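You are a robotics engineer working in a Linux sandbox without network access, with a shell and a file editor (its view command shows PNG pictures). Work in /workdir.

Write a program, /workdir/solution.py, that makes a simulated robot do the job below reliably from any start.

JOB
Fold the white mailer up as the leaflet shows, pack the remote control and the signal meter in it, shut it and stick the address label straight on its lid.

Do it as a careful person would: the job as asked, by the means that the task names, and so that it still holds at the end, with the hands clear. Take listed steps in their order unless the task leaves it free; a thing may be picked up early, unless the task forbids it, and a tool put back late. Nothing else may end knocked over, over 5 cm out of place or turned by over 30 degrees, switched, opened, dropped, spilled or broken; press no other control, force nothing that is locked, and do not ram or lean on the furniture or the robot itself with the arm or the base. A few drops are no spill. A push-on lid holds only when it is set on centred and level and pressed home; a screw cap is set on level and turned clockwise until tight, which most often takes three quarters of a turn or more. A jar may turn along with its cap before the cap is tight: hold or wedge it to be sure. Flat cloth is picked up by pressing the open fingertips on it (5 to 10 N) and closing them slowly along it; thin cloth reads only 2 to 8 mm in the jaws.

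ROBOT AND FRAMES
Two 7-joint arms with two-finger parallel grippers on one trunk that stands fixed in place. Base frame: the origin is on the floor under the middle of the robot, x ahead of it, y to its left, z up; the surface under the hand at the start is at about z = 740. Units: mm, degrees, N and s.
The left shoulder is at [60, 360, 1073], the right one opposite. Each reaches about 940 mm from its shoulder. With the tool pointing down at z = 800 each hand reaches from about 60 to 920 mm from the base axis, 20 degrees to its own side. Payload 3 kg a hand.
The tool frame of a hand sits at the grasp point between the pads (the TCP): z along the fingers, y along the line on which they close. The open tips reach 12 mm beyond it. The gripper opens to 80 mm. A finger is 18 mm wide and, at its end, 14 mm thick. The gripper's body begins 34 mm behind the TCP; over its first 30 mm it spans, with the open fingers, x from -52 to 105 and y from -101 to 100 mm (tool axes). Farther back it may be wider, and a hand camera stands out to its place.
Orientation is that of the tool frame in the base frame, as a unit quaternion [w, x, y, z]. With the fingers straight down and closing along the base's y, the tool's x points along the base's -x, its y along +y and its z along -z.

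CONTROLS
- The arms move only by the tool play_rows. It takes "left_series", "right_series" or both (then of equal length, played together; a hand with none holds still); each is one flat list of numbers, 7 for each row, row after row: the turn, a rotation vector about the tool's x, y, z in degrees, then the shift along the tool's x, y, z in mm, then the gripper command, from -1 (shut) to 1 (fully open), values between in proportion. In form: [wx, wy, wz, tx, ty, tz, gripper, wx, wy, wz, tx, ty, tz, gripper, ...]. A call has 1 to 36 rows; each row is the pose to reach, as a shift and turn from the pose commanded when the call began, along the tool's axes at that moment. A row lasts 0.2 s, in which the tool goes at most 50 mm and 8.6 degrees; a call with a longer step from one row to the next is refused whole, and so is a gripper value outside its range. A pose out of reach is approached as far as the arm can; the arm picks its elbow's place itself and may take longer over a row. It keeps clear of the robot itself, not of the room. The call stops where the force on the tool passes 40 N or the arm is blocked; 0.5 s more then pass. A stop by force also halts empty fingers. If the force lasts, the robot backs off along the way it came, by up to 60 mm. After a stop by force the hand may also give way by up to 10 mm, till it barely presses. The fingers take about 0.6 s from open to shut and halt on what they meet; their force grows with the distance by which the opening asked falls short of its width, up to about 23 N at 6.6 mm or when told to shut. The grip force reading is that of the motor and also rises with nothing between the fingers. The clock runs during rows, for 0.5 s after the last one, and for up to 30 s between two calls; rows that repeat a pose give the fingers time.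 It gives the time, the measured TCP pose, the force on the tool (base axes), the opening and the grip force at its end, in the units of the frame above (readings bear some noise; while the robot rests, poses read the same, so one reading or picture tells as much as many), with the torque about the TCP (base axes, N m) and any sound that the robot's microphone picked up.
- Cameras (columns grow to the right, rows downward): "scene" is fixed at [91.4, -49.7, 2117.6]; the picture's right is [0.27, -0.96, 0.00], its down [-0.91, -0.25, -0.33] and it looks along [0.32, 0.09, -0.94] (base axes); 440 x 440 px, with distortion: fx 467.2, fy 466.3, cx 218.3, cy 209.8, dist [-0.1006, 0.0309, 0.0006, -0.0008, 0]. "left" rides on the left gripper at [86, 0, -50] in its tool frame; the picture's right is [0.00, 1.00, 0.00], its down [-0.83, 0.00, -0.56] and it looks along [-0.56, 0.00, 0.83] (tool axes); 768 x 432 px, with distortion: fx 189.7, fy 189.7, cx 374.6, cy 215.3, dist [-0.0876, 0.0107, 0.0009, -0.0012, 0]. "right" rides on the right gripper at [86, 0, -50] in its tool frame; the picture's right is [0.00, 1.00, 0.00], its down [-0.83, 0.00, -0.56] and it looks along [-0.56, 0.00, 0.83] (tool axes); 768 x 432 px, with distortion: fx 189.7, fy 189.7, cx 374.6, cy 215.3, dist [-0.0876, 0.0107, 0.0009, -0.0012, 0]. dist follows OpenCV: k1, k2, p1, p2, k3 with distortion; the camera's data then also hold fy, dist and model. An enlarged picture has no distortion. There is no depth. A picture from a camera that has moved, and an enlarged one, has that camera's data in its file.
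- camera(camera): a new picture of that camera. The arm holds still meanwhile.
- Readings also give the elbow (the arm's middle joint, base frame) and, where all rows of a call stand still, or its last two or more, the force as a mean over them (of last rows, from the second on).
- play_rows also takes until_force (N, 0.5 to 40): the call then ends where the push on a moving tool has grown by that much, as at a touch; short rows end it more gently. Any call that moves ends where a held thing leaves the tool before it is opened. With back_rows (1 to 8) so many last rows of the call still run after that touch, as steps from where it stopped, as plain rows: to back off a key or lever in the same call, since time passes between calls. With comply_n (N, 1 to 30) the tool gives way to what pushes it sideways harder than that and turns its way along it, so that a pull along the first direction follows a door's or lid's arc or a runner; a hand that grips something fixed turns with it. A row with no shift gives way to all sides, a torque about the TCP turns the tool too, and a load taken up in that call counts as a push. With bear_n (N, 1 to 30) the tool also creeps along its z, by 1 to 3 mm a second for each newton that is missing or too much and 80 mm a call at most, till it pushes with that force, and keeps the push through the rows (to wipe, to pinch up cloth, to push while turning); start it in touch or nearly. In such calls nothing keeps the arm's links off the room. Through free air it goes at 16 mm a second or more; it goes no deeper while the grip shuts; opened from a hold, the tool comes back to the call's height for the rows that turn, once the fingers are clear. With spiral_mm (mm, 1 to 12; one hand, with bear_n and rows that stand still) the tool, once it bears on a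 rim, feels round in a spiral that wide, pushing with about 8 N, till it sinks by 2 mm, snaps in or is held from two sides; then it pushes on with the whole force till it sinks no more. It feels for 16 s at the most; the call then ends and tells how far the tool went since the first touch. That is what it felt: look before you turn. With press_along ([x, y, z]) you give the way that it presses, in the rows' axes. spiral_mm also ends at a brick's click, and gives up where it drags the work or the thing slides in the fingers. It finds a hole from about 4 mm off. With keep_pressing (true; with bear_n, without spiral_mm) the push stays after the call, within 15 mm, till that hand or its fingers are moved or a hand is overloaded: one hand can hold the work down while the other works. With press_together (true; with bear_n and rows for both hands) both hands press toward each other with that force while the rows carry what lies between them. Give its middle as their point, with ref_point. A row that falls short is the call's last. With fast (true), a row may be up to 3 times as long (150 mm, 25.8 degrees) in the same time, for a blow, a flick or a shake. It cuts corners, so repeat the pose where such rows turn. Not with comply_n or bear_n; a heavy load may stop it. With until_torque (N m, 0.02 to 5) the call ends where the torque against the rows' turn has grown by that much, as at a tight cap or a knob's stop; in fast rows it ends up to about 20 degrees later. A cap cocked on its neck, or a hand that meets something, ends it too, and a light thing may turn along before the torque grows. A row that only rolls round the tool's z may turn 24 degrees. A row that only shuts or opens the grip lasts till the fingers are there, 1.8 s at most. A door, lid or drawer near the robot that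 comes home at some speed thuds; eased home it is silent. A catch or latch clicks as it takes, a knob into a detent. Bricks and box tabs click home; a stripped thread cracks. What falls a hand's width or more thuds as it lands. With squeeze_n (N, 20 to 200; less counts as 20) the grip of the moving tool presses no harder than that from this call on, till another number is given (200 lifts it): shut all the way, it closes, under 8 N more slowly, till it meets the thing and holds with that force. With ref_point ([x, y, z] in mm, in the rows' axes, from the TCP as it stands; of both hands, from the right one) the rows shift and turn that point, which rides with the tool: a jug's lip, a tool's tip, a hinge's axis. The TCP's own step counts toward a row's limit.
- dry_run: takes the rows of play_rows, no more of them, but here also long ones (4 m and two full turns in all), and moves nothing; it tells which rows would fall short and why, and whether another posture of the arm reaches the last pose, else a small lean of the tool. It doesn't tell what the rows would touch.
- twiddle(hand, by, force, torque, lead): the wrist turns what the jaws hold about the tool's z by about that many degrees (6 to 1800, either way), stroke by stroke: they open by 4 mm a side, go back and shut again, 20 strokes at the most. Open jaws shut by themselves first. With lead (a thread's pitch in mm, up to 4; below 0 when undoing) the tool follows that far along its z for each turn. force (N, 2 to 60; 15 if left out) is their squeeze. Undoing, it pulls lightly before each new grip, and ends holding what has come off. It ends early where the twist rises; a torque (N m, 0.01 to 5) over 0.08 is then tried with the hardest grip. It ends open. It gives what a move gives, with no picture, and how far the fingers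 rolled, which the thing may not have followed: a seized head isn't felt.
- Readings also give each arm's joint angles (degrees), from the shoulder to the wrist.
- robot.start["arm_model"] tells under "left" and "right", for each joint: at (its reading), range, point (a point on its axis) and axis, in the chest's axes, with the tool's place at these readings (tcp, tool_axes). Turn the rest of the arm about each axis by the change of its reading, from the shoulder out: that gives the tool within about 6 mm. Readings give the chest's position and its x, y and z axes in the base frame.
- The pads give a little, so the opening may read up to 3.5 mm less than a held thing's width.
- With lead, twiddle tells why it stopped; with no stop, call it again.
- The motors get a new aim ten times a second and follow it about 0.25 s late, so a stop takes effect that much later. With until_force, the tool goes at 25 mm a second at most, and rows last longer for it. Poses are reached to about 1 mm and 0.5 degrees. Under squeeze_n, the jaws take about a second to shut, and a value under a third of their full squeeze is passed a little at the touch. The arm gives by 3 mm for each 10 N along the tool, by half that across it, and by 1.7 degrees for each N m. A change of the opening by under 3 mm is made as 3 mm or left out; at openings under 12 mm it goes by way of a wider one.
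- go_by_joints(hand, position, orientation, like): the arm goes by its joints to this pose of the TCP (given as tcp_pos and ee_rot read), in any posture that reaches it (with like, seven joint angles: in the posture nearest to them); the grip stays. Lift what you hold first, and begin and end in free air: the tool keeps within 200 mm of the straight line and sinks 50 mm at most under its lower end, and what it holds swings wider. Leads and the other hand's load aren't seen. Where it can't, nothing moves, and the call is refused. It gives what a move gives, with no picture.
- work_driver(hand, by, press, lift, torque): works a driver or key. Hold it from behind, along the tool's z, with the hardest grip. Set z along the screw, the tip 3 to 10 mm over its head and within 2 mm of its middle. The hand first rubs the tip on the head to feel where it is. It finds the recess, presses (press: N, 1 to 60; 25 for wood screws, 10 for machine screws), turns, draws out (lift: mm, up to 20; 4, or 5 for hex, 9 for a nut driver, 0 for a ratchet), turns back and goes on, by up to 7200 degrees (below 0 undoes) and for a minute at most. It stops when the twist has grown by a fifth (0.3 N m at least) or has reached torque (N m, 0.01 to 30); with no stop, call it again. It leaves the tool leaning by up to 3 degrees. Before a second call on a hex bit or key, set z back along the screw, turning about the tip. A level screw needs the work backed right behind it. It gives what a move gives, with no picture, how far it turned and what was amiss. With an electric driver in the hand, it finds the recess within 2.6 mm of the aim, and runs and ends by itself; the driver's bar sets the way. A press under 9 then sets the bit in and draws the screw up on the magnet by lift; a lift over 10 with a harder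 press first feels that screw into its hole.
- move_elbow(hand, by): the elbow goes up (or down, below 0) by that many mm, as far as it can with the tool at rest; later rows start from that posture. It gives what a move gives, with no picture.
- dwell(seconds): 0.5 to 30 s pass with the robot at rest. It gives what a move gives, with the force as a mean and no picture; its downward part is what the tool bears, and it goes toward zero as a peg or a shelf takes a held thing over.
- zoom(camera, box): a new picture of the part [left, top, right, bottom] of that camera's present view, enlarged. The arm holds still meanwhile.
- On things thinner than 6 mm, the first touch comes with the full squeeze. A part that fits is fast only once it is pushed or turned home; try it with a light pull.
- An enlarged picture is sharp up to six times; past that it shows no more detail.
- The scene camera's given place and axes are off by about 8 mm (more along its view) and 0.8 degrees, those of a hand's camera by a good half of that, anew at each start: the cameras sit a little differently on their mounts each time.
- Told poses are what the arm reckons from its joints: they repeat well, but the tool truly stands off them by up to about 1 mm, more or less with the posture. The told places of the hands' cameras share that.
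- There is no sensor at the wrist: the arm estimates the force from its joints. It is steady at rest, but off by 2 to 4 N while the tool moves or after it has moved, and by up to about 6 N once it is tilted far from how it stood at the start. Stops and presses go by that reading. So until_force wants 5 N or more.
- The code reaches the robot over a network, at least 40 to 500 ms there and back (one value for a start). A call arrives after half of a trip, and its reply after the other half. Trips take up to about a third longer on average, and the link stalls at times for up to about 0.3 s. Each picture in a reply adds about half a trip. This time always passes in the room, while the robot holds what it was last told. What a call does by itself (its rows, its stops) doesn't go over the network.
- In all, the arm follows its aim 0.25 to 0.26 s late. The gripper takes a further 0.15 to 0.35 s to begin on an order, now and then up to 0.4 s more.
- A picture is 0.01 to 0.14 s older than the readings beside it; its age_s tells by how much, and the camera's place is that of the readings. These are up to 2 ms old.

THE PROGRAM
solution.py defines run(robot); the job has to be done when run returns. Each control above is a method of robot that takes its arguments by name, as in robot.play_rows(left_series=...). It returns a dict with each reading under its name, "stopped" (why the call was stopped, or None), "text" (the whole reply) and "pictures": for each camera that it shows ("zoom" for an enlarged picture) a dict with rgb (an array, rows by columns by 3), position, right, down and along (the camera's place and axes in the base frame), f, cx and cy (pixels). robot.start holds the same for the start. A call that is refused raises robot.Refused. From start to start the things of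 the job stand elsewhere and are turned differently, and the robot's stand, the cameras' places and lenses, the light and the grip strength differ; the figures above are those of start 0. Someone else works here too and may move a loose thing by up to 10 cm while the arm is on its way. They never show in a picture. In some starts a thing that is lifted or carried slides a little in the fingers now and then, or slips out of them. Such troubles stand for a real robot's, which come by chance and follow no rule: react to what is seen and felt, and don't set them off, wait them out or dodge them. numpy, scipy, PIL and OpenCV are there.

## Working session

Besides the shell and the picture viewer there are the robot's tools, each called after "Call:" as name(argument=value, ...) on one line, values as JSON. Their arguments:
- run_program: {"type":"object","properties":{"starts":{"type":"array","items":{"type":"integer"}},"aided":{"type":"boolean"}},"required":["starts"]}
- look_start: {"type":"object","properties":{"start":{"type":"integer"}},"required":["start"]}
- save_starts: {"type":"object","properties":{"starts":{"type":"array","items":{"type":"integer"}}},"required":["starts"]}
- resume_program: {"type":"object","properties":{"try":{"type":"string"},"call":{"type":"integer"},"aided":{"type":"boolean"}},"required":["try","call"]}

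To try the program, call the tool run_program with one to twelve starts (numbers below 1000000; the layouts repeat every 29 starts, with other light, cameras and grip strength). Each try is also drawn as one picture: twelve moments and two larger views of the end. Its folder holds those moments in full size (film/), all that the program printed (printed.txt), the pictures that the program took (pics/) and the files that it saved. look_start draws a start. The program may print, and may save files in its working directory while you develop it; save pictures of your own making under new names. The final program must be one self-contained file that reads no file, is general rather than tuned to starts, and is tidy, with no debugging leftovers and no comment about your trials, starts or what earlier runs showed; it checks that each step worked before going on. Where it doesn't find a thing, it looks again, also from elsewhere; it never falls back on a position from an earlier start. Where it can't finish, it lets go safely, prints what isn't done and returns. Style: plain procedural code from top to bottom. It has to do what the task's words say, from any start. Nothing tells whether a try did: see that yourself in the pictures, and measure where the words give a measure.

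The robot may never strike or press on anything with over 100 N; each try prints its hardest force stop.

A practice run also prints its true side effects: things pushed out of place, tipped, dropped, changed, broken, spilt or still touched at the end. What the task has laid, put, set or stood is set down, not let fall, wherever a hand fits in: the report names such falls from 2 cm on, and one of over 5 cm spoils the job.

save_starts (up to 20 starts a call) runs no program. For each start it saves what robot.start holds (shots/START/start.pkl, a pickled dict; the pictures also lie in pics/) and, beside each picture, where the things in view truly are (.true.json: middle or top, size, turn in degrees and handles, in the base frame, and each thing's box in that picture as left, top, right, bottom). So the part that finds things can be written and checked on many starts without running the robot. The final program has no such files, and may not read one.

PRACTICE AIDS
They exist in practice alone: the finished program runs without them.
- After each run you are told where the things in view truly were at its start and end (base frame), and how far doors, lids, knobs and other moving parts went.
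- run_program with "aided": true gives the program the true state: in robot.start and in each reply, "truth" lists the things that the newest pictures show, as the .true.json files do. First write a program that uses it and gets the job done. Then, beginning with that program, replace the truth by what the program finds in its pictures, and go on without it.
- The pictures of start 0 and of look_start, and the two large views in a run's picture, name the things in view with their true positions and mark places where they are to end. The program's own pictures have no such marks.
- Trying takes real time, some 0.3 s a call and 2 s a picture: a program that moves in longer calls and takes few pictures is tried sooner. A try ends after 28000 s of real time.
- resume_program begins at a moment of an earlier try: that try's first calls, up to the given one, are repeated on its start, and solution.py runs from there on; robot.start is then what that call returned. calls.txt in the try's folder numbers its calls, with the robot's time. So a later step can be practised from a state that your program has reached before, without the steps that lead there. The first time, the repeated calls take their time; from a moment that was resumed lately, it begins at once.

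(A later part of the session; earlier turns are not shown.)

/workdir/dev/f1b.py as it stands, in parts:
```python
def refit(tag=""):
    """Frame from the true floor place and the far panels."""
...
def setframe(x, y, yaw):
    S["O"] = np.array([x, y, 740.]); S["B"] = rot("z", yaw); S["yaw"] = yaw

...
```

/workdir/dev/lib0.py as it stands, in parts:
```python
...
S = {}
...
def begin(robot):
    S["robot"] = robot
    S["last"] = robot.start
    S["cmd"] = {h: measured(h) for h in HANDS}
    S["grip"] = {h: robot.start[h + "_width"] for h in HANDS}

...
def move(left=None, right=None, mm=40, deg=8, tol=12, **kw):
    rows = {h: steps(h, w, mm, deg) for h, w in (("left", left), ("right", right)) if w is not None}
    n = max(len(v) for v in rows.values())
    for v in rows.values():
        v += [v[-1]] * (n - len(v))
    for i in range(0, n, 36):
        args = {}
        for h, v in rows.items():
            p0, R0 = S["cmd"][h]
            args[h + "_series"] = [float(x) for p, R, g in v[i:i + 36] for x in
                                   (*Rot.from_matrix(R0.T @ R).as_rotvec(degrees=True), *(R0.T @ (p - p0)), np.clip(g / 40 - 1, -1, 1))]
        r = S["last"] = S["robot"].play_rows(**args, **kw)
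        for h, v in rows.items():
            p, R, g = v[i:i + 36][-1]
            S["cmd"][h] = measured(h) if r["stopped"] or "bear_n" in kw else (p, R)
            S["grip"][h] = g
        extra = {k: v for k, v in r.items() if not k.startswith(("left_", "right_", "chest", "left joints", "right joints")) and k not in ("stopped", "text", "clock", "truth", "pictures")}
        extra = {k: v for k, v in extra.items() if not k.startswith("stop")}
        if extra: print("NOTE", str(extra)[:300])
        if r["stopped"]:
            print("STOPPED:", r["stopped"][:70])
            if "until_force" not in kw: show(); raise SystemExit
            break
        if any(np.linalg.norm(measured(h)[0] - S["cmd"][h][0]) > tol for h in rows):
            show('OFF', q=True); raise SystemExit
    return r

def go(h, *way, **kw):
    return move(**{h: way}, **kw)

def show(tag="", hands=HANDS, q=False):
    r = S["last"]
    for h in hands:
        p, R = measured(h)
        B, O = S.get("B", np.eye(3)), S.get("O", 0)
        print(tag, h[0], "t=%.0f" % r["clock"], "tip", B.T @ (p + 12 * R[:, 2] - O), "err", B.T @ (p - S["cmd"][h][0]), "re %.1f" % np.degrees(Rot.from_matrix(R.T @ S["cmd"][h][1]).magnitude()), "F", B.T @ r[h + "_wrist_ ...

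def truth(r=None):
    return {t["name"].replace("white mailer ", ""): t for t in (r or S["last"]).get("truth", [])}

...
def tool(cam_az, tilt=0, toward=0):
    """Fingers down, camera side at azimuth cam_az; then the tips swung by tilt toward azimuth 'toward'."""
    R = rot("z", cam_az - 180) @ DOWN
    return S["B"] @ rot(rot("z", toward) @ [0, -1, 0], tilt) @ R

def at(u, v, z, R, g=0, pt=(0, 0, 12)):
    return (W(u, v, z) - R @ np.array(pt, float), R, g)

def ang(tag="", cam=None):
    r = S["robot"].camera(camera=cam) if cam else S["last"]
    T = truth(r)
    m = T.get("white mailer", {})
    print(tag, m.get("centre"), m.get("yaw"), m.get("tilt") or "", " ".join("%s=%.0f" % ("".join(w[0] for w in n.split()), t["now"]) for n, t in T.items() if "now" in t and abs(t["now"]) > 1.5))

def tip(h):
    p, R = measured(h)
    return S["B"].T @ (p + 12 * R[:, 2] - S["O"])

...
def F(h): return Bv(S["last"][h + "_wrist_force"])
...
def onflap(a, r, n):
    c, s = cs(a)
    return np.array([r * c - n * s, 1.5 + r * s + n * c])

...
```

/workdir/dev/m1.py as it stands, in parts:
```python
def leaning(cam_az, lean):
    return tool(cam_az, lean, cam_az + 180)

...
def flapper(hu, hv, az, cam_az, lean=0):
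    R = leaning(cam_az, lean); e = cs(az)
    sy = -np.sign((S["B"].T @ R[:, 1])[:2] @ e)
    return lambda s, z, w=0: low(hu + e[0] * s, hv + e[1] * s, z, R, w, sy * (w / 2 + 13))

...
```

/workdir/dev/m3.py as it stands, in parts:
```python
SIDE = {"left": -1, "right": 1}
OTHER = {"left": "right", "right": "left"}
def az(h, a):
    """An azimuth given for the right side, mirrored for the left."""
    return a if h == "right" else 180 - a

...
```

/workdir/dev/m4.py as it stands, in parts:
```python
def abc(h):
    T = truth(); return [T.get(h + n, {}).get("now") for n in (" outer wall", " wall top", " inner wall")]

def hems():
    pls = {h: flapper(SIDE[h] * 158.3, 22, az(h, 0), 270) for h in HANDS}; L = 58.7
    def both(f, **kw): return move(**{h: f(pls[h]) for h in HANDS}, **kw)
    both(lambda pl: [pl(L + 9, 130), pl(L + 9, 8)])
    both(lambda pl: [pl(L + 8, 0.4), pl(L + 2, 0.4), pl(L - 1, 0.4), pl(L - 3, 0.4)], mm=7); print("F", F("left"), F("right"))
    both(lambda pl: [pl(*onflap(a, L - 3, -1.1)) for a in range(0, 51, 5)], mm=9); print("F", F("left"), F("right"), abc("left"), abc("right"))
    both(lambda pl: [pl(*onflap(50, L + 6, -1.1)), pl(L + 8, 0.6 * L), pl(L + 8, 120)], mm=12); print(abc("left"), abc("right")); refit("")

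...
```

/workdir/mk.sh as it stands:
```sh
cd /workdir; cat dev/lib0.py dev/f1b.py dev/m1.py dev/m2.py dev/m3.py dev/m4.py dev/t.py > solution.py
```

View /workdir/runs/046_start1/film.png

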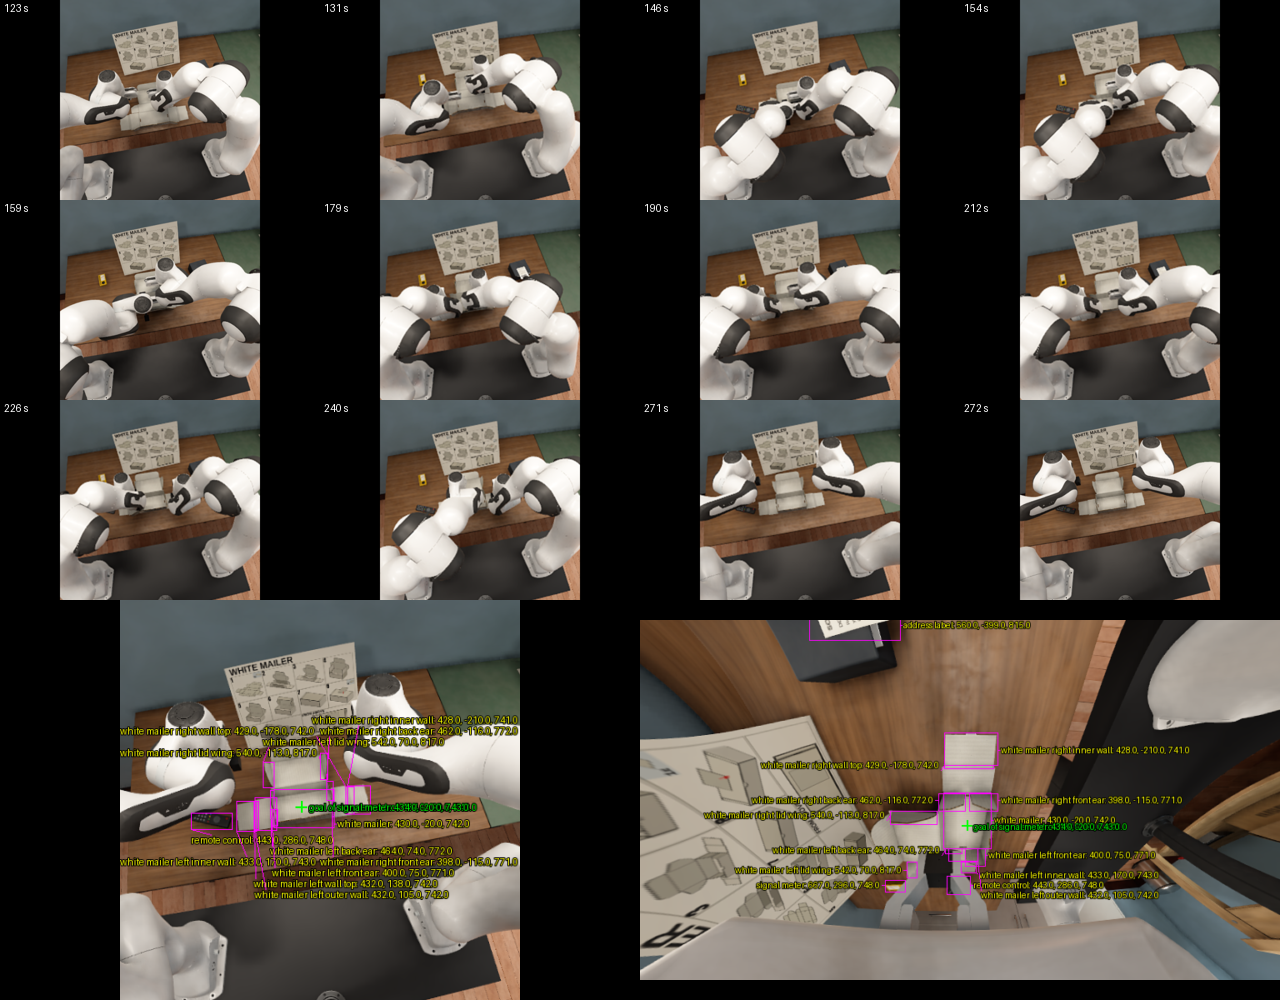

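Call:
resume_program(try="046_start1", call=103, aided=true)

```text
start 1: the program ran to its end; ended at 276 s after 2 calls; force stops 1, the hardest at 125 N; side effects: none; picture: runs/047_start1/film.png
truly, at the start (base frame, mm): white mailer middle [376.0, -50.0, 741.0], turned -88.0 degrees; remote control middle [443.0, 286.0, 748.0], turned -112.0 degrees; white mailer inside top [380.0, -50.0, 743.0], turned -88.0 degrees; signal meter middle [667.0, 296.0, 748.0], turned -174.0 degrees; address label middle [560.0, -399.0, 815.0], turned -82.0 degrees; label feeder middle [601.0, -393.0, 777.0], turned -82.0 degrees; white mailer right lid wing middle [540.0, -151.0, 741.0], turned to 0.0 degrees (shut 90.0, open 0.0); white mailer right back ear middle [459.0, -162.0, 741.0], turned to 0.0 degrees (shut 90.0, open 0.0); leaflet middle [790.0, -65.0, 873.0], turned -85.0 degrees; white mailer right inner wall middle [381.0, -240.0, 741.0], turned to -0.0 degrees (shut 90.0, open 0.0); white mailer right wall top middle [380.0, -208.0, 741.0], turned to -0.0 degrees (shut 90.0, open 0.0); white mailer left lid wing middle [534.0, 61.0, 741.0], turned to 0.0 degrees (shut 90.0, open 0.0); white mailer right outer wall middle [380.0, -175.0, 741.0], turned to -0.0 degrees (shut 90.0, open 0.0); white mailer tuck flap middle [612.0, -43.0, 741.0], turned to -0.0 degrees (shut 90.0, open 0.0); white mailer lid middle [537.0, -45.0, 741.0], turned to -0.0 degrees (shut 90.0, open 0.0); white mailer left back ear middle [453.0, 67.0, 741.0], turned to 0.0 degrees (shut 90.0, open 0.0)
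truly, at the end (base frame, mm): white mailer middle [430.0, -20.0, 742.0], turned -91.0 degrees; remote control middle [538.0, 288.0, 748.0], turned -124.0 degrees; white mailer inside top [434.0, -20.0, 743.0], turned -91.0 degrees; signal meter middle [667.0, 296.0, 748.0], turned -174.0 degrees; address label middle [560.0, -399.0, 815.0], turned -82.0 degrees; white mailer right inner wall middle [428.0, -210.0, 741.0], turned to 0.3 degrees (shut 90.0, open 0.0); white mailer left inner wall middle [433.0, 170.0, 743.0], turned to 0.3 degrees (shut 90.0, open 0.0); white mailer right wall top middle [429.0, -178.0, 742.0], turned to -0.3 degrees (shut 90.0, open 0.0); white mailer left wall top middle [432.0, 138.0, 742.0], turned to 0.1 degrees (shut 90.0, open 0.0); white mailer right outer wall middle [429.0, -146.0, 742.0], turned to 0.0 degrees (shut 90.0, open 0.0); white mailer left outer wall middle [432.0, 105.0, 742.0], turned to 0.8 degrees (shut 90.0, open 0.0); white mailer right back ear middle [462.0, -116.0, 772.0], turned to 83.3 degrees (shut 90.0, open 0.0); white mailer left back ear middle [464.0, 74.0, 772.0], turned to 83.5 degrees (shut 90.0, open 0.0); white mailer right front ear middle [398.0, -115.0, 771.0], turned to 83.5 degrees (shut 90.0, open 0.0); white mailer left front ear middle [400.0, 75.0, 771.0], turned to 83.1 degrees (shut 90.0, open 0.0); white mailer left lid wing middle [542.0, 70.0, 817.0], turned to 70.6 degrees (shut 90.0, open 0.0)
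truly, parts that move: white mailer right lid wing turns from 90 (shut) to 0 (open) degrees: 0 at the start, 0 to 89.2 on the way, 71.8 at the end; white mailer right back ear turns from 90 (shut) to 0 (open) degrees: 0 at the start, -26.7 to 141.7 on the way, 83.3 at the end; white mailer right inner wall turns from 90 (shut) to 0 (open) degrees: -0 at the start, -0 to 0.4 on the way, 0.3 at the end; white mailer right wall top turns from 90 (shut) to 0 (open) degrees: -0 at the start, -0.4 to -0 on the way, -0.3 at the end; white mailer left lid wing turns from 90 (shut) to 0 (open) degrees: 0 at the start, 0 to 87.9 on the way, 70.6 at the end; white mailer right outer wall turns from 90 (shut) to 0 (open) degrees: -0 at the start, -0.1 to 1.2 on the way, 0 at the end; white mailer tuck flap turns from 90 (shut) to 0 (open) degrees: -0 at the start, -0 to 65 on the way, 65 at the end; white mailer lid turns from 90 (shut) to 0 (open) degrees: -0 at the start, -87.6 to -0 on the way, -87.6 at the end
STOPPED: stopped in row 16 (left hand): the force on the tool passed its limit 
 l t=276 tip [-240.8   22.5   15.1] err [0. 0. 0.] re 0.0 F [0.1 0.8 1.5] w 7.9 
 r t=276 tip [238.7  19.9  14.9] err [0. 0. 0.] re 0.0 F [-0.7 -0.9 -0.4] w 0.0
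```

```bash
cd /workdir; tail -3 runs/047_start1/calls.txt; sed -i 's/both(lambda pl: \[pl(L + 9, 130), pl(L + 9, 8)\])/both(lambda pl: [pl(L + 9, 40), pl(L + 9, 8)], mm=12)/' dev/m4.py; sh mk.sh
```

```text
103 272.0 s dwell
104 272.1 s camera
105 276.1 s play_rows
```

Call:
resume_program(try="047_start1", call=105, aided=true)

```text
start 1: the program ran to its end; ended at 311 s after 19 calls; force stops 1, the hardest at 125 N; side effects: mailer front is still touched; mailer right inner is still touched; picture: runs/048_start1/film.png
truly, at the start (base frame, mm): white mailer middle [376.0, -50.0, 741.0], turned -88.0 degrees; remote control middle [443.0, 286.0, 748.0], turned -112.0 degrees; white mailer inside top [380.0, -50.0, 743.0], turned -88.0 degrees; signal meter middle [667.0, 296.0, 748.0], turned -174.0 degrees; address label middle [560.0, -399.0, 815.0], turned -82.0 degrees; label feeder middle [601.0, -393.0, 777.0], turned -82.0 degrees; white mailer right lid wing middle [540.0, -151.0, 741.0], turned to 0.0 degrees (shut 90.0, open 0.0); white mailer right back ear middle [459.0, -162.0, 741.0], turned to 0.0 degrees (shut 90.0, open 0.0); leaflet middle [790.0, -65.0, 873.0], turned -85.0 degrees; white mailer right inner wall middle [381.0, -240.0, 741.0], turned to -0.0 degrees (shut 90.0, open 0.0); white mailer right wall top middle [380.0, -208.0, 741.0], turned to -0.0 degrees (shut 90.0, open 0.0); white mailer left lid wing middle [534.0, 61.0, 741.0], turned to 0.0 degrees (shut 90.0, open 0.0); white mailer right outer wall middle [380.0, -175.0, 741.0], turned to -0.0 degrees (shut 90.0, open 0.0); white mailer tuck flap middle [612.0, -43.0, 741.0], turned to -0.0 degrees (shut 90.0, open 0.0); white mailer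 lid middle [537.0, -45.0, 741.0], turned to -0.0 degrees (shut 90.0, open 0.0); white mailer left back ear middle [453.0, 67.0, 741.0], turned to 0.0 degrees (shut 90.0, open 0.0)
truly, at the end (base frame, mm): white mailer middle [428.0, -41.0, 742.0], turned -91.0 degrees; remote control middle [538.0, 288.0, 748.0], turned -124.0 degrees; white mailer inside top [432.0, -41.0, 743.0], turned -91.0 degrees; signal meter middle [667.0, 296.0, 748.0], turned -174.0 degrees; address label middle [560.0, -399.0, 815.0], turned -82.0 degrees; white mailer right inner wall middle [427.0, -122.0, 780.0], turned to 126.1 degrees (shut 90.0, open 0.0); white mailer right outer wall middle [427.0, -136.0, 772.0], turned to 90.3 degrees (shut 90.0, open 0.0); white mailer right wall top middle [427.0, -134.0, 804.0], turned to 32.7 degrees (shut 90.0, open 0.0); white mailer right front ear middle [398.0, -133.0, 770.0], turned to 89.8 degrees (shut 90.0, open 0.0); white mailer right back ear middle [462.0, -133.0, 774.0], turned to 89.8 degrees (shut 90.0, open 0.0); white mailer left front ear middle [400.0, 55.0, 770.0], turned to 82.9 degrees (shut 90.0, open 0.0); white mailer front wall middle [377.0, -40.0, 771.0], turned to 89.9 degrees (shut 90.0, open 0.0); white mailer left outer wall middle [430.0, 85.0, 742.0], turned to 0.3 degrees (shut 90.0, open 0.0); white mailer left back ear middle [464.0, 54.0, 773.0], turned to 83.4 degrees (shut 90.0, open 0.0); white mailer back wall middle [485.0, -41.0, 771.0], turned to 79.4 degrees (shut 90.0, open 0.0); white mailer left wall top middle [430.0, 118.0, 742.0], turned to 0.7 degrees (shut 90.0, open 0.0)
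truly, parts that move: white mailer right lid wing turns from 90 (shut) to 0 (open) degrees: 0 at the start, 0 to 71.9 on the way, 71.9 at the end; white mailer right back ear turns from 90 (shut) to 0 (open) degrees: 0 at the start, 0 to 90 on the way, 89.8 at the end; white mailer right inner wall turns from 90 (shut) to 0 (open) degrees: -0 at the start, -0 to 126.1 on the way, 126.1 at the end; white mailer right wall top turns from 90 (shut) to 0 (open) degrees: -0 at the start, -0.3 to 32.7 on the way, 32.7 at the end; white mailer left lid wing turns from 90 (shut) to 0 (open) degrees: 0 at the start, 0 to 70.8 on the way, 70.8 at the end; white mailer right outer wall turns from 90 (shut) to 0 (open) degrees: -0 at the start, -0 to 90.4 on the way, 90.3 at the end; white mailer tuck flap turns from 90 (shut) to 0 (open) degrees: -0 at the start, -0 to -0 on the way, -0 at the end; white mailer lid turns from 90 (shut) to 0 (open) degrees: -0 at the start, -0 to -0 on the way, -0 at the end
F [-12.1   0.7   3.1] [12.5 -0.2  1.1]
F [-7.3 -0.9  5.8] [ 8.8 -2.6  7.4] [-0.0, 11.1, 42.6] [-0.0, 9.9, 40.1]
[-0.1, 0.7, 17.2] [0.7, -0.3, 15.2]
 [430.0, -40.0, 742.0] -91.0  riw=15 liw=17 rbe=83 rlw=72 rfe=83 lbe=83 llw=71
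pinched [428.0, -40.0, 742.0] -91.0  lfe=83 fw=90 lbe=83 bw=80 riw=15 liw=17 rfe=83 llw=71
(210, 16, 20) [0.1, 4.2, 26.0] [5.4 0.7 0.7] 0
(204, 32, 50) [3.0, 8.8, 33.7] [ 0.5 -1.3  0. ] 0
(184, 62, 80) [15.2, 10.3, 41.9] [ 0.2 -1.4 -0.9] 0
(141, 88, 80) [38.4, 12.4, 48.0] [ 0.4 -0.4 -0.5] 0
(87, 101, 80) [73.5, 10.2, 44.6] [0.9 0.5 1.6] 0
(58, 88, 80) [87.6, 12.4, 54.2] [ 0.6 -0.6  1.8] 0
(49, 68, 60) [90.4, 13.3, 78.0] [1.5 0.  3.5] 0
(45, 54, 50) [90.3, 12.2, 101.2] [-0.3 -0.3  2.4] 0
(51, 40, 34) [88.5, 10.1, 124.7] [-0.9 -0.8  2.6] 0
STOPPED: stopped in row 2 (right hand): the held thing left the tool; the comma
 l t=311 tip [-62.9 -51.6  38.3] err [ 0.7 -0.6  0.3] re 0.3 F [1.9 1.3 1.5] w 2.9 
 r t=311 tip [87.6  0.4 31.1] err [0. 0. 0.] re 0.0 F [-3.  -1.5  0. ] w 22.3
```

```bash
cd /workdir; tail -22 runs/048_start1/calls.txt | head -8; tail -2 runs/048_start1/calls.txt; python3 - <<'E'
s=open('dev/lib0.py').read()
s=s.replace('''if "until_force" not in kw: show(); raise SystemExit''','''if "until_force" not in kw and "left the tool" not in r["stopped"]: show(); raise SystemExit''')
open('dev/lib0.py','w').write(s)
E
cat > dev/t.py <<'E'

def run(robot):
    begin(robot); setframe(428, -41, -91); S["grip"]["left"] = 0; h = "right"; s = 1
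    def st(tag): print(tag, abc(h), F(h), S["last"][h + "_width"], S["last"].get("sound"), truth()["white mailer"].get("tilt"), tip(h))
    R = tool(270)
    go(h, *[at(s * 90, 0, 31, R, 15)] * 4); st("15")
    go(h, *[at(s * 92.3, 0, 31, R, 0)] * 6); st("shut")
    go(h, *[at(s * 92.3, 0, 31, R, 14)] * 4); st("14")
    for z in (22, 19, 17, 15, 13):
        go(h, at(s * 92.3, 0, z, R, 14), mm=3); st(z)
        if F(h)[2] > 15: break
    go(h, *[at(s * 92.3, 0, z, R, 0)] * 6); st("shut")
    go(h, *[at(s * 92.3, 0, z, R, 50)] * 4); st("open")
    go(h, at(s * 92.3, 0, 90, R, 50)); st("up"); ang("", "right")
E
sh mk.sh
```

```text
103 272.0 s dwell
104 272.1 s camera
105 276.1 s play_rows
106 276.2 s camera
107 278.1 s play_rows
108 279.7 s play_rows
109 282.5 s play_rows
110 285.4 s play_rows
123 309.2 s play_rows
124 311.3 s play_rows
```

Call:
resume_program(try="048_start1", call=124, aided=true)

```text
start 1: the program ran to its end; ended at 327 s after 12 calls; force stops 1, the hardest at 125 N; side effects: mailer front is still touched; picture: runs/049_start1/film.png
truly, at the start (base frame, mm): white mailer middle [376.0, -50.0, 741.0], turned -88.0 degrees; remote control middle [443.0, 286.0, 748.0], turned -112.0 degrees; white mailer inside top [380.0, -50.0, 743.0], turned -88.0 degrees; signal meter middle [667.0, 296.0, 748.0], turned -174.0 degrees; address label middle [560.0, -399.0, 815.0], turned -82.0 degrees; label feeder middle [601.0, -393.0, 777.0], turned -82.0 degrees; white mailer right lid wing middle [540.0, -151.0, 741.0], turned to 0.0 degrees (shut 90.0, open 0.0); white mailer right back ear middle [459.0, -162.0, 741.0], turned to 0.0 degrees (shut 90.0, open 0.0); leaflet middle [790.0, -65.0, 873.0], turned -85.0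 degrees; white mailer right inner wall middle [381.0, -240.0, 741.0], turned to -0.0 degrees (shut 90.0, open 0.0); white mailer right wall top middle [380.0, -208.0, 741.0], turned to -0.0 degrees (shut 90.0, open 0.0); white mailer left lid wing middle [534.0, 61.0, 741.0], turned to 0.0 degrees (shut 90.0, open 0.0); white mailer right outer wall middle [380.0, -175.0, 741.0], turned to -0.0 degrees (shut 90.0, open 0.0); white mailer tuck flap middle [612.0, -43.0, 741.0], turned to -0.0 degrees (shut 90.0, open 0.0); white mailer lid middle [537.0, -45.0, 741.0], turned to -0.0 degrees (shut 90.0, open 0.0); white mailer left back ear middle [453.0, 67.0, 741.0], turned to 0.0 degrees (shut 90.0, open 0.0)
truly, at the end (base frame, mm): white mailer middle [428.0, -41.0, 742.0], turned -91.0 degrees; remote control middle [538.0, 288.0, 748.0], turned -124.0 degrees; white mailer inside top [432.0, -41.0, 743.0], turned -91.0 degrees; signal meter middle [667.0, 296.0, 748.0], turned -174.0 degrees; address label middle [560.0, -399.0, 815.0], turned -82.0 degrees; white mailer right inner wall middle [426.0, -148.0, 806.0], turned to 71.2 degrees (shut 90.0, open 0.0); white mailer left front ear middle [400.0, 55.0, 770.0], turned to 82.9 degrees (shut 90.0, open 0.0); white mailer right wall top middle [426.0, -174.0, 791.0], turned to 33.0 degrees (shut 90.0, open 0.0); white mailer front wall middle [376.0, -40.0, 771.0], turned to 89.8 degrees (shut 90.0, open 0.0); white mailer right back ear middle [460.0, -137.0, 773.0], turned to 83.3 degrees (shut 90.0, open 0.0); white mailer right front ear middle [397.0, -135.0, 770.0], turned to 86.1 degrees (shut 90.0, open 0.0); white mailer right outer wall middle [426.0, -155.0, 765.0], turned to 51.3 degrees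 (shut 90.0, open 0.0); white mailer left outer wall middle [430.0, 84.0, 742.0], turned to 0.3 degrees (shut 90.0, open 0.0); white mailer left back ear middle [464.0, 53.0, 773.0], turned to 83.3 degrees (shut 90.0, open 0.0); white mailer left wall top middle [430.0, 117.0, 742.0], turned to 0.7 degrees (shut 90.0, open 0.0); white mailer right lid wing middle [540.0, -134.0, 816.0], turned to 71.9 degrees (shut 90.0, open 0.0)
truly, parts that move: white mailer right lid wing turns from 90 (shut) to 0 (open) degrees: 0 at the start, 0 to 71.9 on the way, 71.9 at the end; white mailer right back ear turns from 90 (shut) to 0 (open) degrees: 0 at the start, 0 to 90 on the way, 83.3 at the end; white mailer right inner wall turns from 90 (shut) to 0 (open) degrees: -0 at the start, -0 to 126.1 on the way, 71.2 at the end; white mailer right wall top turns from 90 (shut) to 0 (open) degrees: -0 at the start, -0.3 to 62.1 on the way, 33 at the end; white mailer left lid wing turns from 90 (shut) to 0 (open) degrees: 0 at the start, 0 to 70.8 on the way, 70.8 at the end; white mailer right outer wall turns from 90 (shut) to 0 (open) degrees: -0 at the start, -0 to 90.5 on the way, 51.3 at the end; white mailer tuck flap turns from 90 (shut) to 0 (open) degrees: -0 at the start, -0 to -0 on the way, -0 at the end; white mailer lid turns from 90 (shut) to 0 (open) degrees: -0 at the start, -0 to -0 on the way, -0 at the end
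STOPPED: stopped in row 4 (right hand): the held thing left the tool; the comma
15 [90.4, 43.5, 123.8] [-2.3 -1.4 -0.7] 15.4 None 0 [89.2  0.1 31.1]
shut [90.5, 56.4, 122.7] [-1.9  0.6  0.3] 8.8 None 0 [92.3 -0.5 30.9]
14 [90.4, 50.7, 121.7] [-4.2 -1.   0.5] 14.2 None 0 [91.9 -0.4 30.9]
22 [90.4, 52.4, 122.1] [-3.2 -0.7  3.3] 14.0 None 0 [92.1 -0.  22.5]
19 [90.4, 53.0, 121.5] [-2.9 -0.7  2.8] 14.0 None 0 [91.9 -0.2 19.9]
17 [90.4, 53.6, 121.0] [-2.7 -2.2  9.1] 13.9 None 0 [91.9 -0.1 19.7]
15 [90.4, 54.9, 119.7] [-2.  -2.7 11.4] 13.9 None 0 [91.8 -0.1 19.6]
13 [90.3, 59.7, 114.9] [-0.4 -4.3 16.6] 13.9 None 0 [91.3  0.2 19.2]
shut [90.3, 62.1, 117.6] [ 1.2 -4.  15.2] 8.9 None 0 [92.1  0.8 19. ]
open [90.3, 52.1, 102.7] [-0.6 -1.1  2.1] 49.8 None 0 [92.1  0.6 19.7]
up [51.3, 33.0, 71.3] [-0.6 -1.5 -0.7] 49.8 None 0 [92.7 -0.2 90.3]
 [428.0, -41.0, 742.0] -91.0  riw=71 lfe=83 rwt=33 fw=90 rbe=83 rfe=86 row=51 lbe=83 rlw=72
```

```bash
cd /workdir; tail -13 runs/049_start1/calls.txt | head -5; cat > dev/t.py <<'E'

def run(robot):
    begin(robot); setframe(428, -41, -91); S["grip"]["left"] = 0; S["grip"]["right"] = 0; h = "right"; s = 1
    def st(tag): print(tag, abc(h), truth().get("back wall", {}).get("now"), F(h), S["last"][h + "_width"], S["last"].get("sound"), tip(h))
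    R = tool(270)
    go(h, *[at(s * 92.3, 0, 31, R, 11)] * 8); st("11")
    for z in (19, 15, 12, 10, 8, 7, 6, 5):
        go(h, at(s * 92.3, 0, z, R, 11), mm=3); st(z)
        if F(h)[2] > 33: break
    S["last"] = robot.dwell(seconds=6); st("dwell")
    go(h, *[at(s * 92.3, 0, z, R, 0)] * 6); st("shut")
    go(h, *[at(s * 92.3, 0, z, R, 50)] * 4); st("open")
    go(h, at(s * 92.3, 0, 90, R, 50)); st("up"); ang("", "right")
E
sh mk.sh
```

```text
124 311.3 s play_rows
125 313.1 s play_rows
126 314.9 s play_rows
127 316.6 s play_rows
128 317.8 s play_rows
```

Call:
resume_program(try="049_start1", call=126, aided=true)

```text
start 1: the program ran to its end; ended at 323 s after 8 calls; force stops 0; side effects: mailer front is still touched; mailer right side is still touched; mailer right inner is still touched; mailer right roll is still touched; picture: runs/050_start1/film.png
truly, at the start (base frame, mm): white mailer middle [376.0, -50.0, 741.0], turned -88.0 degrees; remote control middle [443.0, 286.0, 748.0], turned -112.0 degrees; white mailer inside top [380.0, -50.0, 743.0], turned -88.0 degrees; signal meter middle [667.0, 296.0, 748.0], turned -174.0 degrees; address label middle [560.0, -399.0, 815.0], turned -82.0 degrees; label feeder middle [601.0, -393.0, 777.0], turned -82.0 degrees; white mailer right lid wing middle [540.0, -151.0, 741.0], turned to 0.0 degrees (shut 90.0, open 0.0); white mailer right back ear middle [459.0, -162.0, 741.0], turned to 0.0 degrees (shut 90.0, open 0.0); leaflet middle [790.0, -65.0, 873.0], turned -85.0 degrees; white mailer right inner wall middle [381.0, -240.0, 741.0], turned to -0.0 degrees (shut 90.0, open 0.0); white mailer right wall top middle [380.0, -208.0, 741.0], turned to -0.0 degrees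 (shut 90.0, open 0.0); white mailer left lid wing middle [534.0, 61.0, 741.0], turned to 0.0 degrees (shut 90.0, open 0.0); white mailer right outer wall middle [380.0, -175.0, 741.0], turned to -0.0 degrees (shut 90.0, open 0.0); white mailer tuck flap middle [612.0, -43.0, 741.0], turned to -0.0 degrees (shut 90.0, open 0.0); white mailer lid middle [537.0, -45.0, 741.0], turned to -0.0 degrees (shut 90.0, open 0.0); white mailer left back ear middle [453.0, 67.0, 741.0], turned to 0.0 degrees (shut 90.0, open 0.0)
truly, at the end (base frame, mm): white mailer middle [427.0, -41.0, 742.0], turned -91.0 degrees; remote control middle [538.0, 288.0, 748.0], turned -124.0 degrees; signal meter middle [667.0, 296.0, 748.0], turned -174.0 degrees; address label middle [560.0, -399.0, 815.0], turned -82.0 degrees; white mailer right outer wall middle [426.0, -137.0, 771.0], turned to 89.9 degrees (shut 90.0, open 0.0); white mailer right inner wall middle [426.0, -129.0, 774.0], turned to 109.0 degrees (shut 90.0, open 0.0); white mailer right front ear middle [397.0, -133.0, 770.0], turned to 89.5 degrees (shut 90.0, open 0.0); white mailer right wall top middle [426.0, -134.0, 802.0], turned to 67.9 degrees (shut 90.0, open 0.0); white mailer right back ear middle [460.0, -135.0, 773.0], turned to 89.5 degrees (shut 90.0, open 0.0); white mailer left front ear middle [400.0, 54.0, 770.0], turned to 82.9 degrees (shut 90.0, open 0.0); white mailer front wall middle [376.0, -40.0, 771.0], turned to 89.9 degrees (shut 90.0, open 0.0); white mailer left outer wall middle [430.0, 84.0, 742.0], turned to 0.3 degrees (shut 90.0, open 0.0); white mailer left back ear middle [463.0, 53.0, 773.0], turned to 83.4 degrees (shut 90.0, open 0.0); white mailer back wall middle [484.0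, -42.0, 771.0], turned to 80.6 degrees (shut 90.0, open 0.0); white mailer left wall top middle [430.0, 117.0, 742.0], turned to 0.7 degrees (shut 90.0, open 0.0); white mailer right lid wing middle [538.0, -135.0, 816.0], turned to 71.9 degrees (shut 90.0, open 0.0)
truly, parts that move: white mailer right lid wing turns from 90 (shut) to 0 (open) degrees: 0 at the start, 0 to 71.9 on the way, 71.9 at the end; white mailer right back ear turns from 90 (shut) to 0 (open) degrees: 0 at the start, 0 to 90 on the way, 89.5 at the end; white mailer right inner wall turns from 90 (shut) to 0 (open) degrees: -0 at the start, -0 to 126.1 on the way, 109 at the end; white mailer right wall top turns from 90 (shut) to 0 (open) degrees: -0 at the start, -0 to 67.9 on the way, 67.9 at the end; white mailer left lid wing turns from 90 (shut) to 0 (open) degrees: 0 at the start, 0 to 0 on the way, 0 at the end; white mailer right outer wall turns from 90 (shut) to 0 (open) degrees: -0 at the start, -0 to 90.5 on the way, 89.9 at the end; white mailer tuck flap turns from 90 (shut) to 0 (open) degrees: -0 at the start, -0 to -0 on the way, -0 at the end; white mailer lid turns from 90 (shut) to 0 (open) degrees: -0 at the start, -0 to -0 on the way, -0 at the end
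11 [90.4, 52.9, 121.6] 79.6 [-4.  -1.1 -0.1] 11.5 None [91.7  0.1 31. ]
19 [90.4, 54.9, 121.3] 79.6 [-3.3 -1.6  3.8] 11.4 None [91.8  0.4 19.7]
15 [90.4, 56.6, 120.1] 79.7 [-2.6 -3.6 11.5] 11.2 None [91.7  0.8 19.3]
12 [90.3, 59.7, 117.4] 79.8 [-0.6 -4.7 18.5] 11.0 None [91.7  0.9 19. ]
10 [90.1, 62.9, 114.1] 80.0 [ 0.2 -6.2 24.6] 11.3 None [91.6  1.  18.7]
8 [90.0, 64.5, 112.5] 80.1 [ 0.9 -7.3 29.7] 11.4 None [91.6  1.  18.5]
7 [90.0, 66.0, 111.1] 80.4 [ 0.9 -7.3 29.6] 11.4 None [91.7  1.1 18.5]
OFF l t=323 tip [-62.8 -52.5  38.3] err [ 0.2 -0.3 -0.2] re 0.2 F [1.3 0.7 0.8] w 2.9 [  71   22  -19  141   82   18 -116]
OFF r t=323 tip [91.5  1.1 18.3] err [-0.7  1.  12.3] re 0.8 F [ 1.6 -8.1 32.4] w 11.6 [ 21  21   7 148 -14  10  43]
```

```bash
cd /workdir; tail -2 runs/050_start1/calls.txt; cat > dev/t.py <<'E'

def run(robot):
    begin(robot); setframe(427.5, -41, -91); S["grip"]["left"] = 0; S["grip"]["right"] = 11; h = "right"; s = 1
    def st(tag): print(tag, abc(h), truth().get("back wall", {}).get("now"), F(h), S["last"][h + "_width"], [v for k, v in S["last"].items() if "sound" in k or "hear" in k], tip(h))
    R = tool(270); p, R1 = S["cmd"][h]
    go(h, *[(p, R1, 0)] * 6, tol=99); st("shut"); print(S["last"]["text"][-300:])
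    S["last"] = robot.dwell(seconds=10); st("dwell")
    go(h, *[(p, R1, 50)] * 4, tol=99); st("open")
    go(h, (p + [0, 0, 70], R1, 50), tol=99); st("up"); ang("", "right")
E
sh mk.sh
```

```text
133 322.4 s play_rows
134 323.2 s play_rows
```

Call:
resume_program(try="050_start1", call=134, aided=true)

```text
start 1: the program ran to its end; ended at 339 s after 5 calls; force stops 0; side effects: mailer front is still touched; picture: runs/051_start1/film.png
truly, at the start (base frame, mm): white mailer middle [376.0, -50.0, 741.0], turned -88.0 degrees; remote control middle [443.0, 286.0, 748.0], turned -112.0 degrees; white mailer inside top [380.0, -50.0, 743.0], turned -88.0 degrees; signal meter middle [667.0, 296.0, 748.0], turned -174.0 degrees; address label middle [560.0, -399.0, 815.0], turned -82.0 degrees; label feeder middle [601.0, -393.0, 777.0], turned -82.0 degrees; white mailer right lid wing middle [540.0, -151.0, 741.0], turned to 0.0 degrees (shut 90.0, open 0.0); white mailer right back ear middle [459.0, -162.0, 741.0], turned to 0.0 degrees (shut 90.0, open 0.0); leaflet middle [790.0, -65.0, 873.0], turned -85.0 degrees; white mailer right inner wall middle [381.0, -240.0, 741.0], turned to -0.0 degrees (shut 90.0, open 0.0); white mailer right wall top middle [380.0, -208.0, 741.0], turned to -0.0 degrees (shut 90.0, open 0.0); white mailer left lid wing middle [534.0, 61.0, 741.0], turned to 0.0 degrees (shut 90.0, open 0.0); white mailer right outer wall middle [380.0, -175.0, 741.0], turned to -0.0 degrees (shut 90.0, open 0.0); white mailer tuck flap middle [612.0, -43.0, 741.0], turned to -0.0 degrees (shut 90.0, open 0.0); white mailer lid middle [537.0, -45.0, 741.0], turned to -0.0 degrees (shut 90.0, open 0.0); white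 mailer left back ear middle [453.0, 67.0, 741.0], turned to 0.0 degrees (shut 90.0, open 0.0)
truly, at the end (base frame, mm): white mailer middle [427.0, -41.0, 742.0], turned -91.0 degrees; remote control middle [538.0, 288.0, 748.0], turned -124.0 degrees; white mailer inside top [431.0, -41.0, 743.0], turned -91.0 degrees; signal meter middle [667.0, 296.0, 748.0], turned -174.0 degrees; address label middle [560.0, -399.0, 815.0], turned -82.0 degrees; white mailer right wall top middle [426.0, -134.0, 801.0], turned to 81.2 degrees (shut 90.0, open 0.0); white mailer left front ear middle [400.0, 55.0, 770.0], turned to 82.9 degrees (shut 90.0, open 0.0); white mailer right inner wall middle [426.0, -130.0, 773.0], turned to 98.0 degrees (shut 90.0, open 0.0); white mailer right outer wall middle [426.0, -137.0, 771.0], turned to 89.6 degrees (shut 90.0, open 0.0); white mailer right back ear middle [456.0, -134.0, 770.0], turned to 89.4 degrees (shut 90.0, open 0.0); white mailer front wall middle [376.0, -40.0, 771.0], turned to 90.0 degrees (shut 90.0, open 0.0); white mailer left back ear middle [459.0, 53.0, 770.0], turned to 83.3 degrees (shut 90.0, open 0.0); white mailer left outer wall middle [429.0, 84.0, 742.0], turned to 0.3 degrees (shut 90.0, open 0.0); white mailer right lid wing middle [528.0, -134.0, 824.0], turned to 71.9 degrees (shut 90.0, open 0.0); white mailer left wall top middle [430.0, 117.0, 742.0], turned to 0.7 degrees (shut 90.0, open 0.0); white mailer back wall middle [480.0, -42.0, 771.0], turned to 88.2 degrees (shut 90.0, open 0.0)
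truly, parts that move: white mailer right lid wing turns from 90 (shut) to 0 (open) degrees: 0 at the start, 0 to 71.9 on the way, 71.9 at the end; white mailer right back ear turns from 90 (shut) to 0 (open) degrees: 0 at the start, 0 to 90 on the way, 89.4 at the end; white mailer right inner wall turns from 90 (shut) to 0 (open) degrees: -0 at the start, -0 to 126.1 on the way, 98 at the end; white mailer right wall top turns from 90 (shut) to 0 (open) degrees: -0 at the start, -0 to 81.4 on the way, 81.2 at the end; white mailer left lid wing turns from 90 (shut) to 0 (open) degrees: 0 at the start, 0 to 0 on the way, 0 at the end; white mailer right outer wall turns from 90 (shut) to 0 (open) degrees: -0 at the start, -0 to 90.5 on the way, 89.6 at the end; white mailer tuck flap turns from 90 (shut) to 0 (open) degrees: -0 at the start, -0 to -0 on the way, -0 at the end; white mailer lid turns from 90 (shut) to 0 (open) degrees: -0 at the start, -0 to -0 on the way, -0 at the end
shut [90.1, 69.5, 110.6] 81.1 [ 3.2 -9.4 37. ] 9.1 [] [92.3  2.4 18.2]
t angles: [21.4, 21.4, 7.2, 148.0, -14.2, 10.5, 43.0]
right_elbow: [233.9, -279.9, 1336.9]
right joints allow a turn about the tool's z of: [50.0, -290.0]
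chest position: [-0.5, -0.0, 1073.0]
chest axes: [[1.0, 0.0, 0.0006], [0.0, 1.0, 0.0], [-0.0006, 0.0, 1.0]]
stops so far: 1, the hardest at 125 N
dwell [90.0, 81.4, 99.0] 86.6 [ 2.3 -3.8 32.2] 9.4 ['click'] [91.4  3.  16.9]
open [89.6, 81.2, 98.0] 88.2 [-0.1 -0.4  0.6] 49.3 [] [91.8  2.8 17.1]
up [89.6, 81.2, 98.0] 88.2 [-0.9 -1.1  0.1] 49.3 [] [92.6  1.5 76.3]
 [427.0, -41.0, 742.0] -91.0  rwt=81 lfe=83 riw=98 row=90 rbe=89 fw=90 lbe=83 rlw=72 bw=88
```

```bash
cd /workdir; cat > dev/m4.py <<'E'

def abc(h):
    T = truth(); return [round(T.get(h + n, {}).get("now", -99)) for n in (" outer wall", " wall top", " inner wall")]

def heard(): return [v for k, v in S["last"].items() if "sound" in k or "hear" in k]

def roll(h, verbose=True):
    o = OTHER[h]; s = SIDE[h]
    def st(tag):
        if verbose: print(tag, abc(h), F(h).round().astype(int), np.round(tip(h)[::2] - [s * (S["last"][h + "_width"] / 2 + 13), 0]).astype(int), *heard())
    RP = leaning(az(o, 0), 18)
    P = lambda z, w: at(-s * 64, -53, z, RP, w)
    pl = lambda a, z, w=0, v=-32: flapper(0, v, az(h, 0), 270)(a, z, w)
    move(**{o: [P(120, 36)], h: [pl(226, 120)]}); go(o, P(38, 36), mm=15); go(o, *[P(38, 0)] * 4); refit("pinched")
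    hem = lambda a, r, n=-1.1: pl(*(onflap(a, r, n) + [160, 0])); L = 57
    go(h, pl(226, 40)); go(h, pl(226, 8), mm=10); go(h, hem(0, L + 7), hem(0, L + 2), hem(0, L - 1), hem(0, L - 3), mm=7); st("push")
    go(h, *[hem(a, L - 3) for a in range(0, 46, 5)], mm=9); st("hem")
    go(h, hem(45, L + 6), pl(226, 35), pl(226, 2), mm=12); st("rest")
    for way in ([(213, 2, 0), (210, 16, 20), (204, 32, 50), (184, 60, 80), (150, 78, 80)], [(119, 82, 80), (93, 75, 80)], [(85, 69, 70)], [(81, 63, 50)], [(69, 61, 19)], [(69, 57, 18)], [(69, 53, 17)],
                [(47, 50, 39, -20)], [(51, 38, 34, -10)], [(63, 31, 22, 0), (72, 31, 13, 0)]):
        go(h, *[pl(*w) for w in way], mm=6); st(way[-1][:2])
    R = tool(270)
    go(h, *[at(s * 92.3, 0, 31, R, 0)] * 6); st("shut")
    for z in (19, 16, 13, 10, 8):
        if heard(): break
        go(h, at(s * 92.3, 0, z, R, 0), mm=3, tol=20); st(z)
    go(h, *[at(s * 92.3, 0, 20, R, 40)] * 4); go(h, at(s * 92.3, 0, 90, R, 40)); st("up")
    go(o, *[P(38, 30)] * 3, P(120, 30)); ang()
E
cat > dev/t.py <<'E'

def run(robot):
    begin(robot); setframe(430, -20, -91); S["robot"].camera(camera="scene")
    move(left=[at(-200, 0, 120, tool(270), 0)], right=[at(230, 0, 120, tool(270), 0)])
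    roll("right")
E
sh mk.sh
```

```text
(no output)
```

Call:
resume_program(try="047_start1", call=105, aided=true)

```text
start 1: the program ran to its end; ended at 307 s after 18 calls; force stops 1, the hardest at 125 N; side effects: mailer front is still touched; mailer right inner is still touched; picture: runs/052_start1/film.png
truly, at the start (base frame, mm): white mailer middle [376.0, -50.0, 741.0], turned -88.0 degrees; remote control middle [443.0, 286.0, 748.0], turned -112.0 degrees; white mailer inside top [380.0, -50.0, 743.0], turned -88.0 degrees; signal meter middle [667.0, 296.0, 748.0], turned -174.0 degrees; address label middle [560.0, -399.0, 815.0], turned -82.0 degrees; label feeder middle [601.0, -393.0, 777.0], turned -82.0 degrees; white mailer right lid wing middle [540.0, -151.0, 741.0], turned to 0.0 degrees (shut 90.0, open 0.0); white mailer right back ear middle [459.0, -162.0, 741.0], turned to 0.0 degrees (shut 90.0, open 0.0); leaflet middle [790.0, -65.0, 873.0], turned -85.0 degrees; white mailer right inner wall middle [381.0, -240.0, 741.0], turned to -0.0 degrees (shut 90.0, open 0.0); white mailer right wall top middle [380.0, -208.0, 741.0], turned to -0.0 degrees (shut 90.0, open 0.0); white mailer left lid wing middle [534.0, 61.0, 741.0], turned to 0.0 degrees (shut 90.0, open 0.0); white mailer right outer wall middle [380.0, -175.0, 741.0], turned to -0.0 degrees (shut 90.0, open 0.0); white mailer tuck flap middle [612.0, -43.0, 741.0], turned to -0.0 degrees (shut 90.0, open 0.0); white mailer lid middle [537.0, -45.0, 741.0], turned to -0.0 degrees (shut 90.0, open 0.0); white mailer left back ear middle [453.0, 67.0, 741.0], turned to 0.0 degrees (shut 90.0, open 0.0)
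truly, at the end (base frame, mm): white mailer middle [433.0, -17.0, 742.0], turned -89.0 degrees; remote control middle [538.0, 288.0, 748.0], turned -124.0 degrees; white mailer inside top [437.0, -17.0, 743.0], turned -89.0 degrees; signal meter middle [667.0, 296.0, 748.0], turned -174.0 degrees; address label middle [560.0, -399.0, 815.0], turned -82.0 degrees; white mailer right inner wall middle [435.0, -102.0, 801.0], turned to 52.6 degrees (shut 90.0, open 0.0); white mailer left front ear middle [401.0, 77.0, 771.0], turned to 83.0 degrees (shut 90.0, open 0.0); white mailer right front ear middle [406.0, -111.0, 770.0], turned to 87.2 degrees (shut 90.0, open 0.0); white mailer right wall top middle [436.0, -133.0, 799.0], turned to 61.1 degrees (shut 90.0, open 0.0); white mailer right outer wall middle [436.0, -124.0, 769.0], turned to 67.9 degrees (shut 90.0, open 0.0); white mailer front wall middle [381.0, -18.0, 771.0], turned to 88.6 degrees (shut 90.0, open 0.0); white mailer right back ear middle [468.0, -108.0, 772.0], turned to 93.0 degrees (shut 90.0, open 0.0); white mailer left back ear middle [464.0, 79.0, 773.0], turned to 83.4 degrees (shut 90.0, open 0.0); white mailer left outer wall middle [431.0, 108.0, 743.0], turned to 0.7 degrees (shut 90.0, open 0.0); white mailer left wall top middle [430.0, 141.0, 743.0], turned to 0.1 degrees (shut 90.0, open 0.0); white mailer back wall middle [489.0, -16.0, 771.0], turned to 82.4 degrees (shut 90.0, open 0.0)
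truly, parts that move: white mailer right lid wing turns from 90 (shut) to 0 (open) degrees: 0 at the start, 0 to 71.8 on the way, 71.8 at the end; white mailer right back ear turns from 90 (shut) to 0 (open) degrees: 0 at the start, 0 to 96.3 on the way, 93 at the end; white mailer right inner wall turns from 90 (shut) to 0 (open) degrees: -0 at the start, -0 to 94.4 on the way, 52.6 at the end; white mailer right wall top turns from 90 (shut) to 0 (open) degrees: -0 at the start, -0.3 to 61.1 on the way, 61.1 at the end; white mailer left lid wing turns from 90 (shut) to 0 (open) degrees: 0 at the start, 0 to 70.7 on the way, 70.7 at the end; white mailer right outer wall turns from 90 (shut) to 0 (open) degrees: -0 at the start, -0 to 69.1 on the way, 67.9 at the end; white mailer tuck flap turns from 90 (shut) to 0 (open) degrees: -0 at the start, -0 to -0 on the way, -0 at the end; white mailer lid turns from 90 (shut) to 0 (open) degrees: -0 at the start, -0 to -0 on the way, -0 at the end
pinched [428.0, -20.0, 742.0] -91.0  lfe=83 fw=90 lbe=84 bw=82 rfe=83 llw=71
push [0, 0, 0] [ 8 -2  2] [216   0]
hem [0, 17, 24] [ 7 -1  4] [201  40]
rest [0, 2, 7] [-1 -1  2] [226   2]
(150, 78) [25, 23, 49] [ 2 -1  0] [151  78]
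(93, 75) [51, 24, 81] [ 1 -1  2] [94 75]
(85, 69) [57, 23, 88] [2 0 1] [85 69]
(81, 63) [60, 22, 94] [ 2 -1  3] [81 64]
(69, 61) [69, 24, 92] [ 5 -2 10] [70 64]
(69, 57) [69, 36, 80] [ 6 -5 18] [70 64]
(69, 53) [68, 59, 54] [ 6 -5 28] [69 63]
OFF l t=307 tip [-65.2 -50.2  38.8] err [-0.8  0.6  0.8] re 1.1 F [-3.7  4.9  0.1] w 3.0 [  76   22  -26  143   85   20 -119]
OFF r t=307 tip [ 79.3 -22.2  62.3] err [-0.4 -2.2 12.3] re 0.9 F [  5.1 -15.7  34.3] w 39.0 [ 32  13   4 149  -5  18  42]
```

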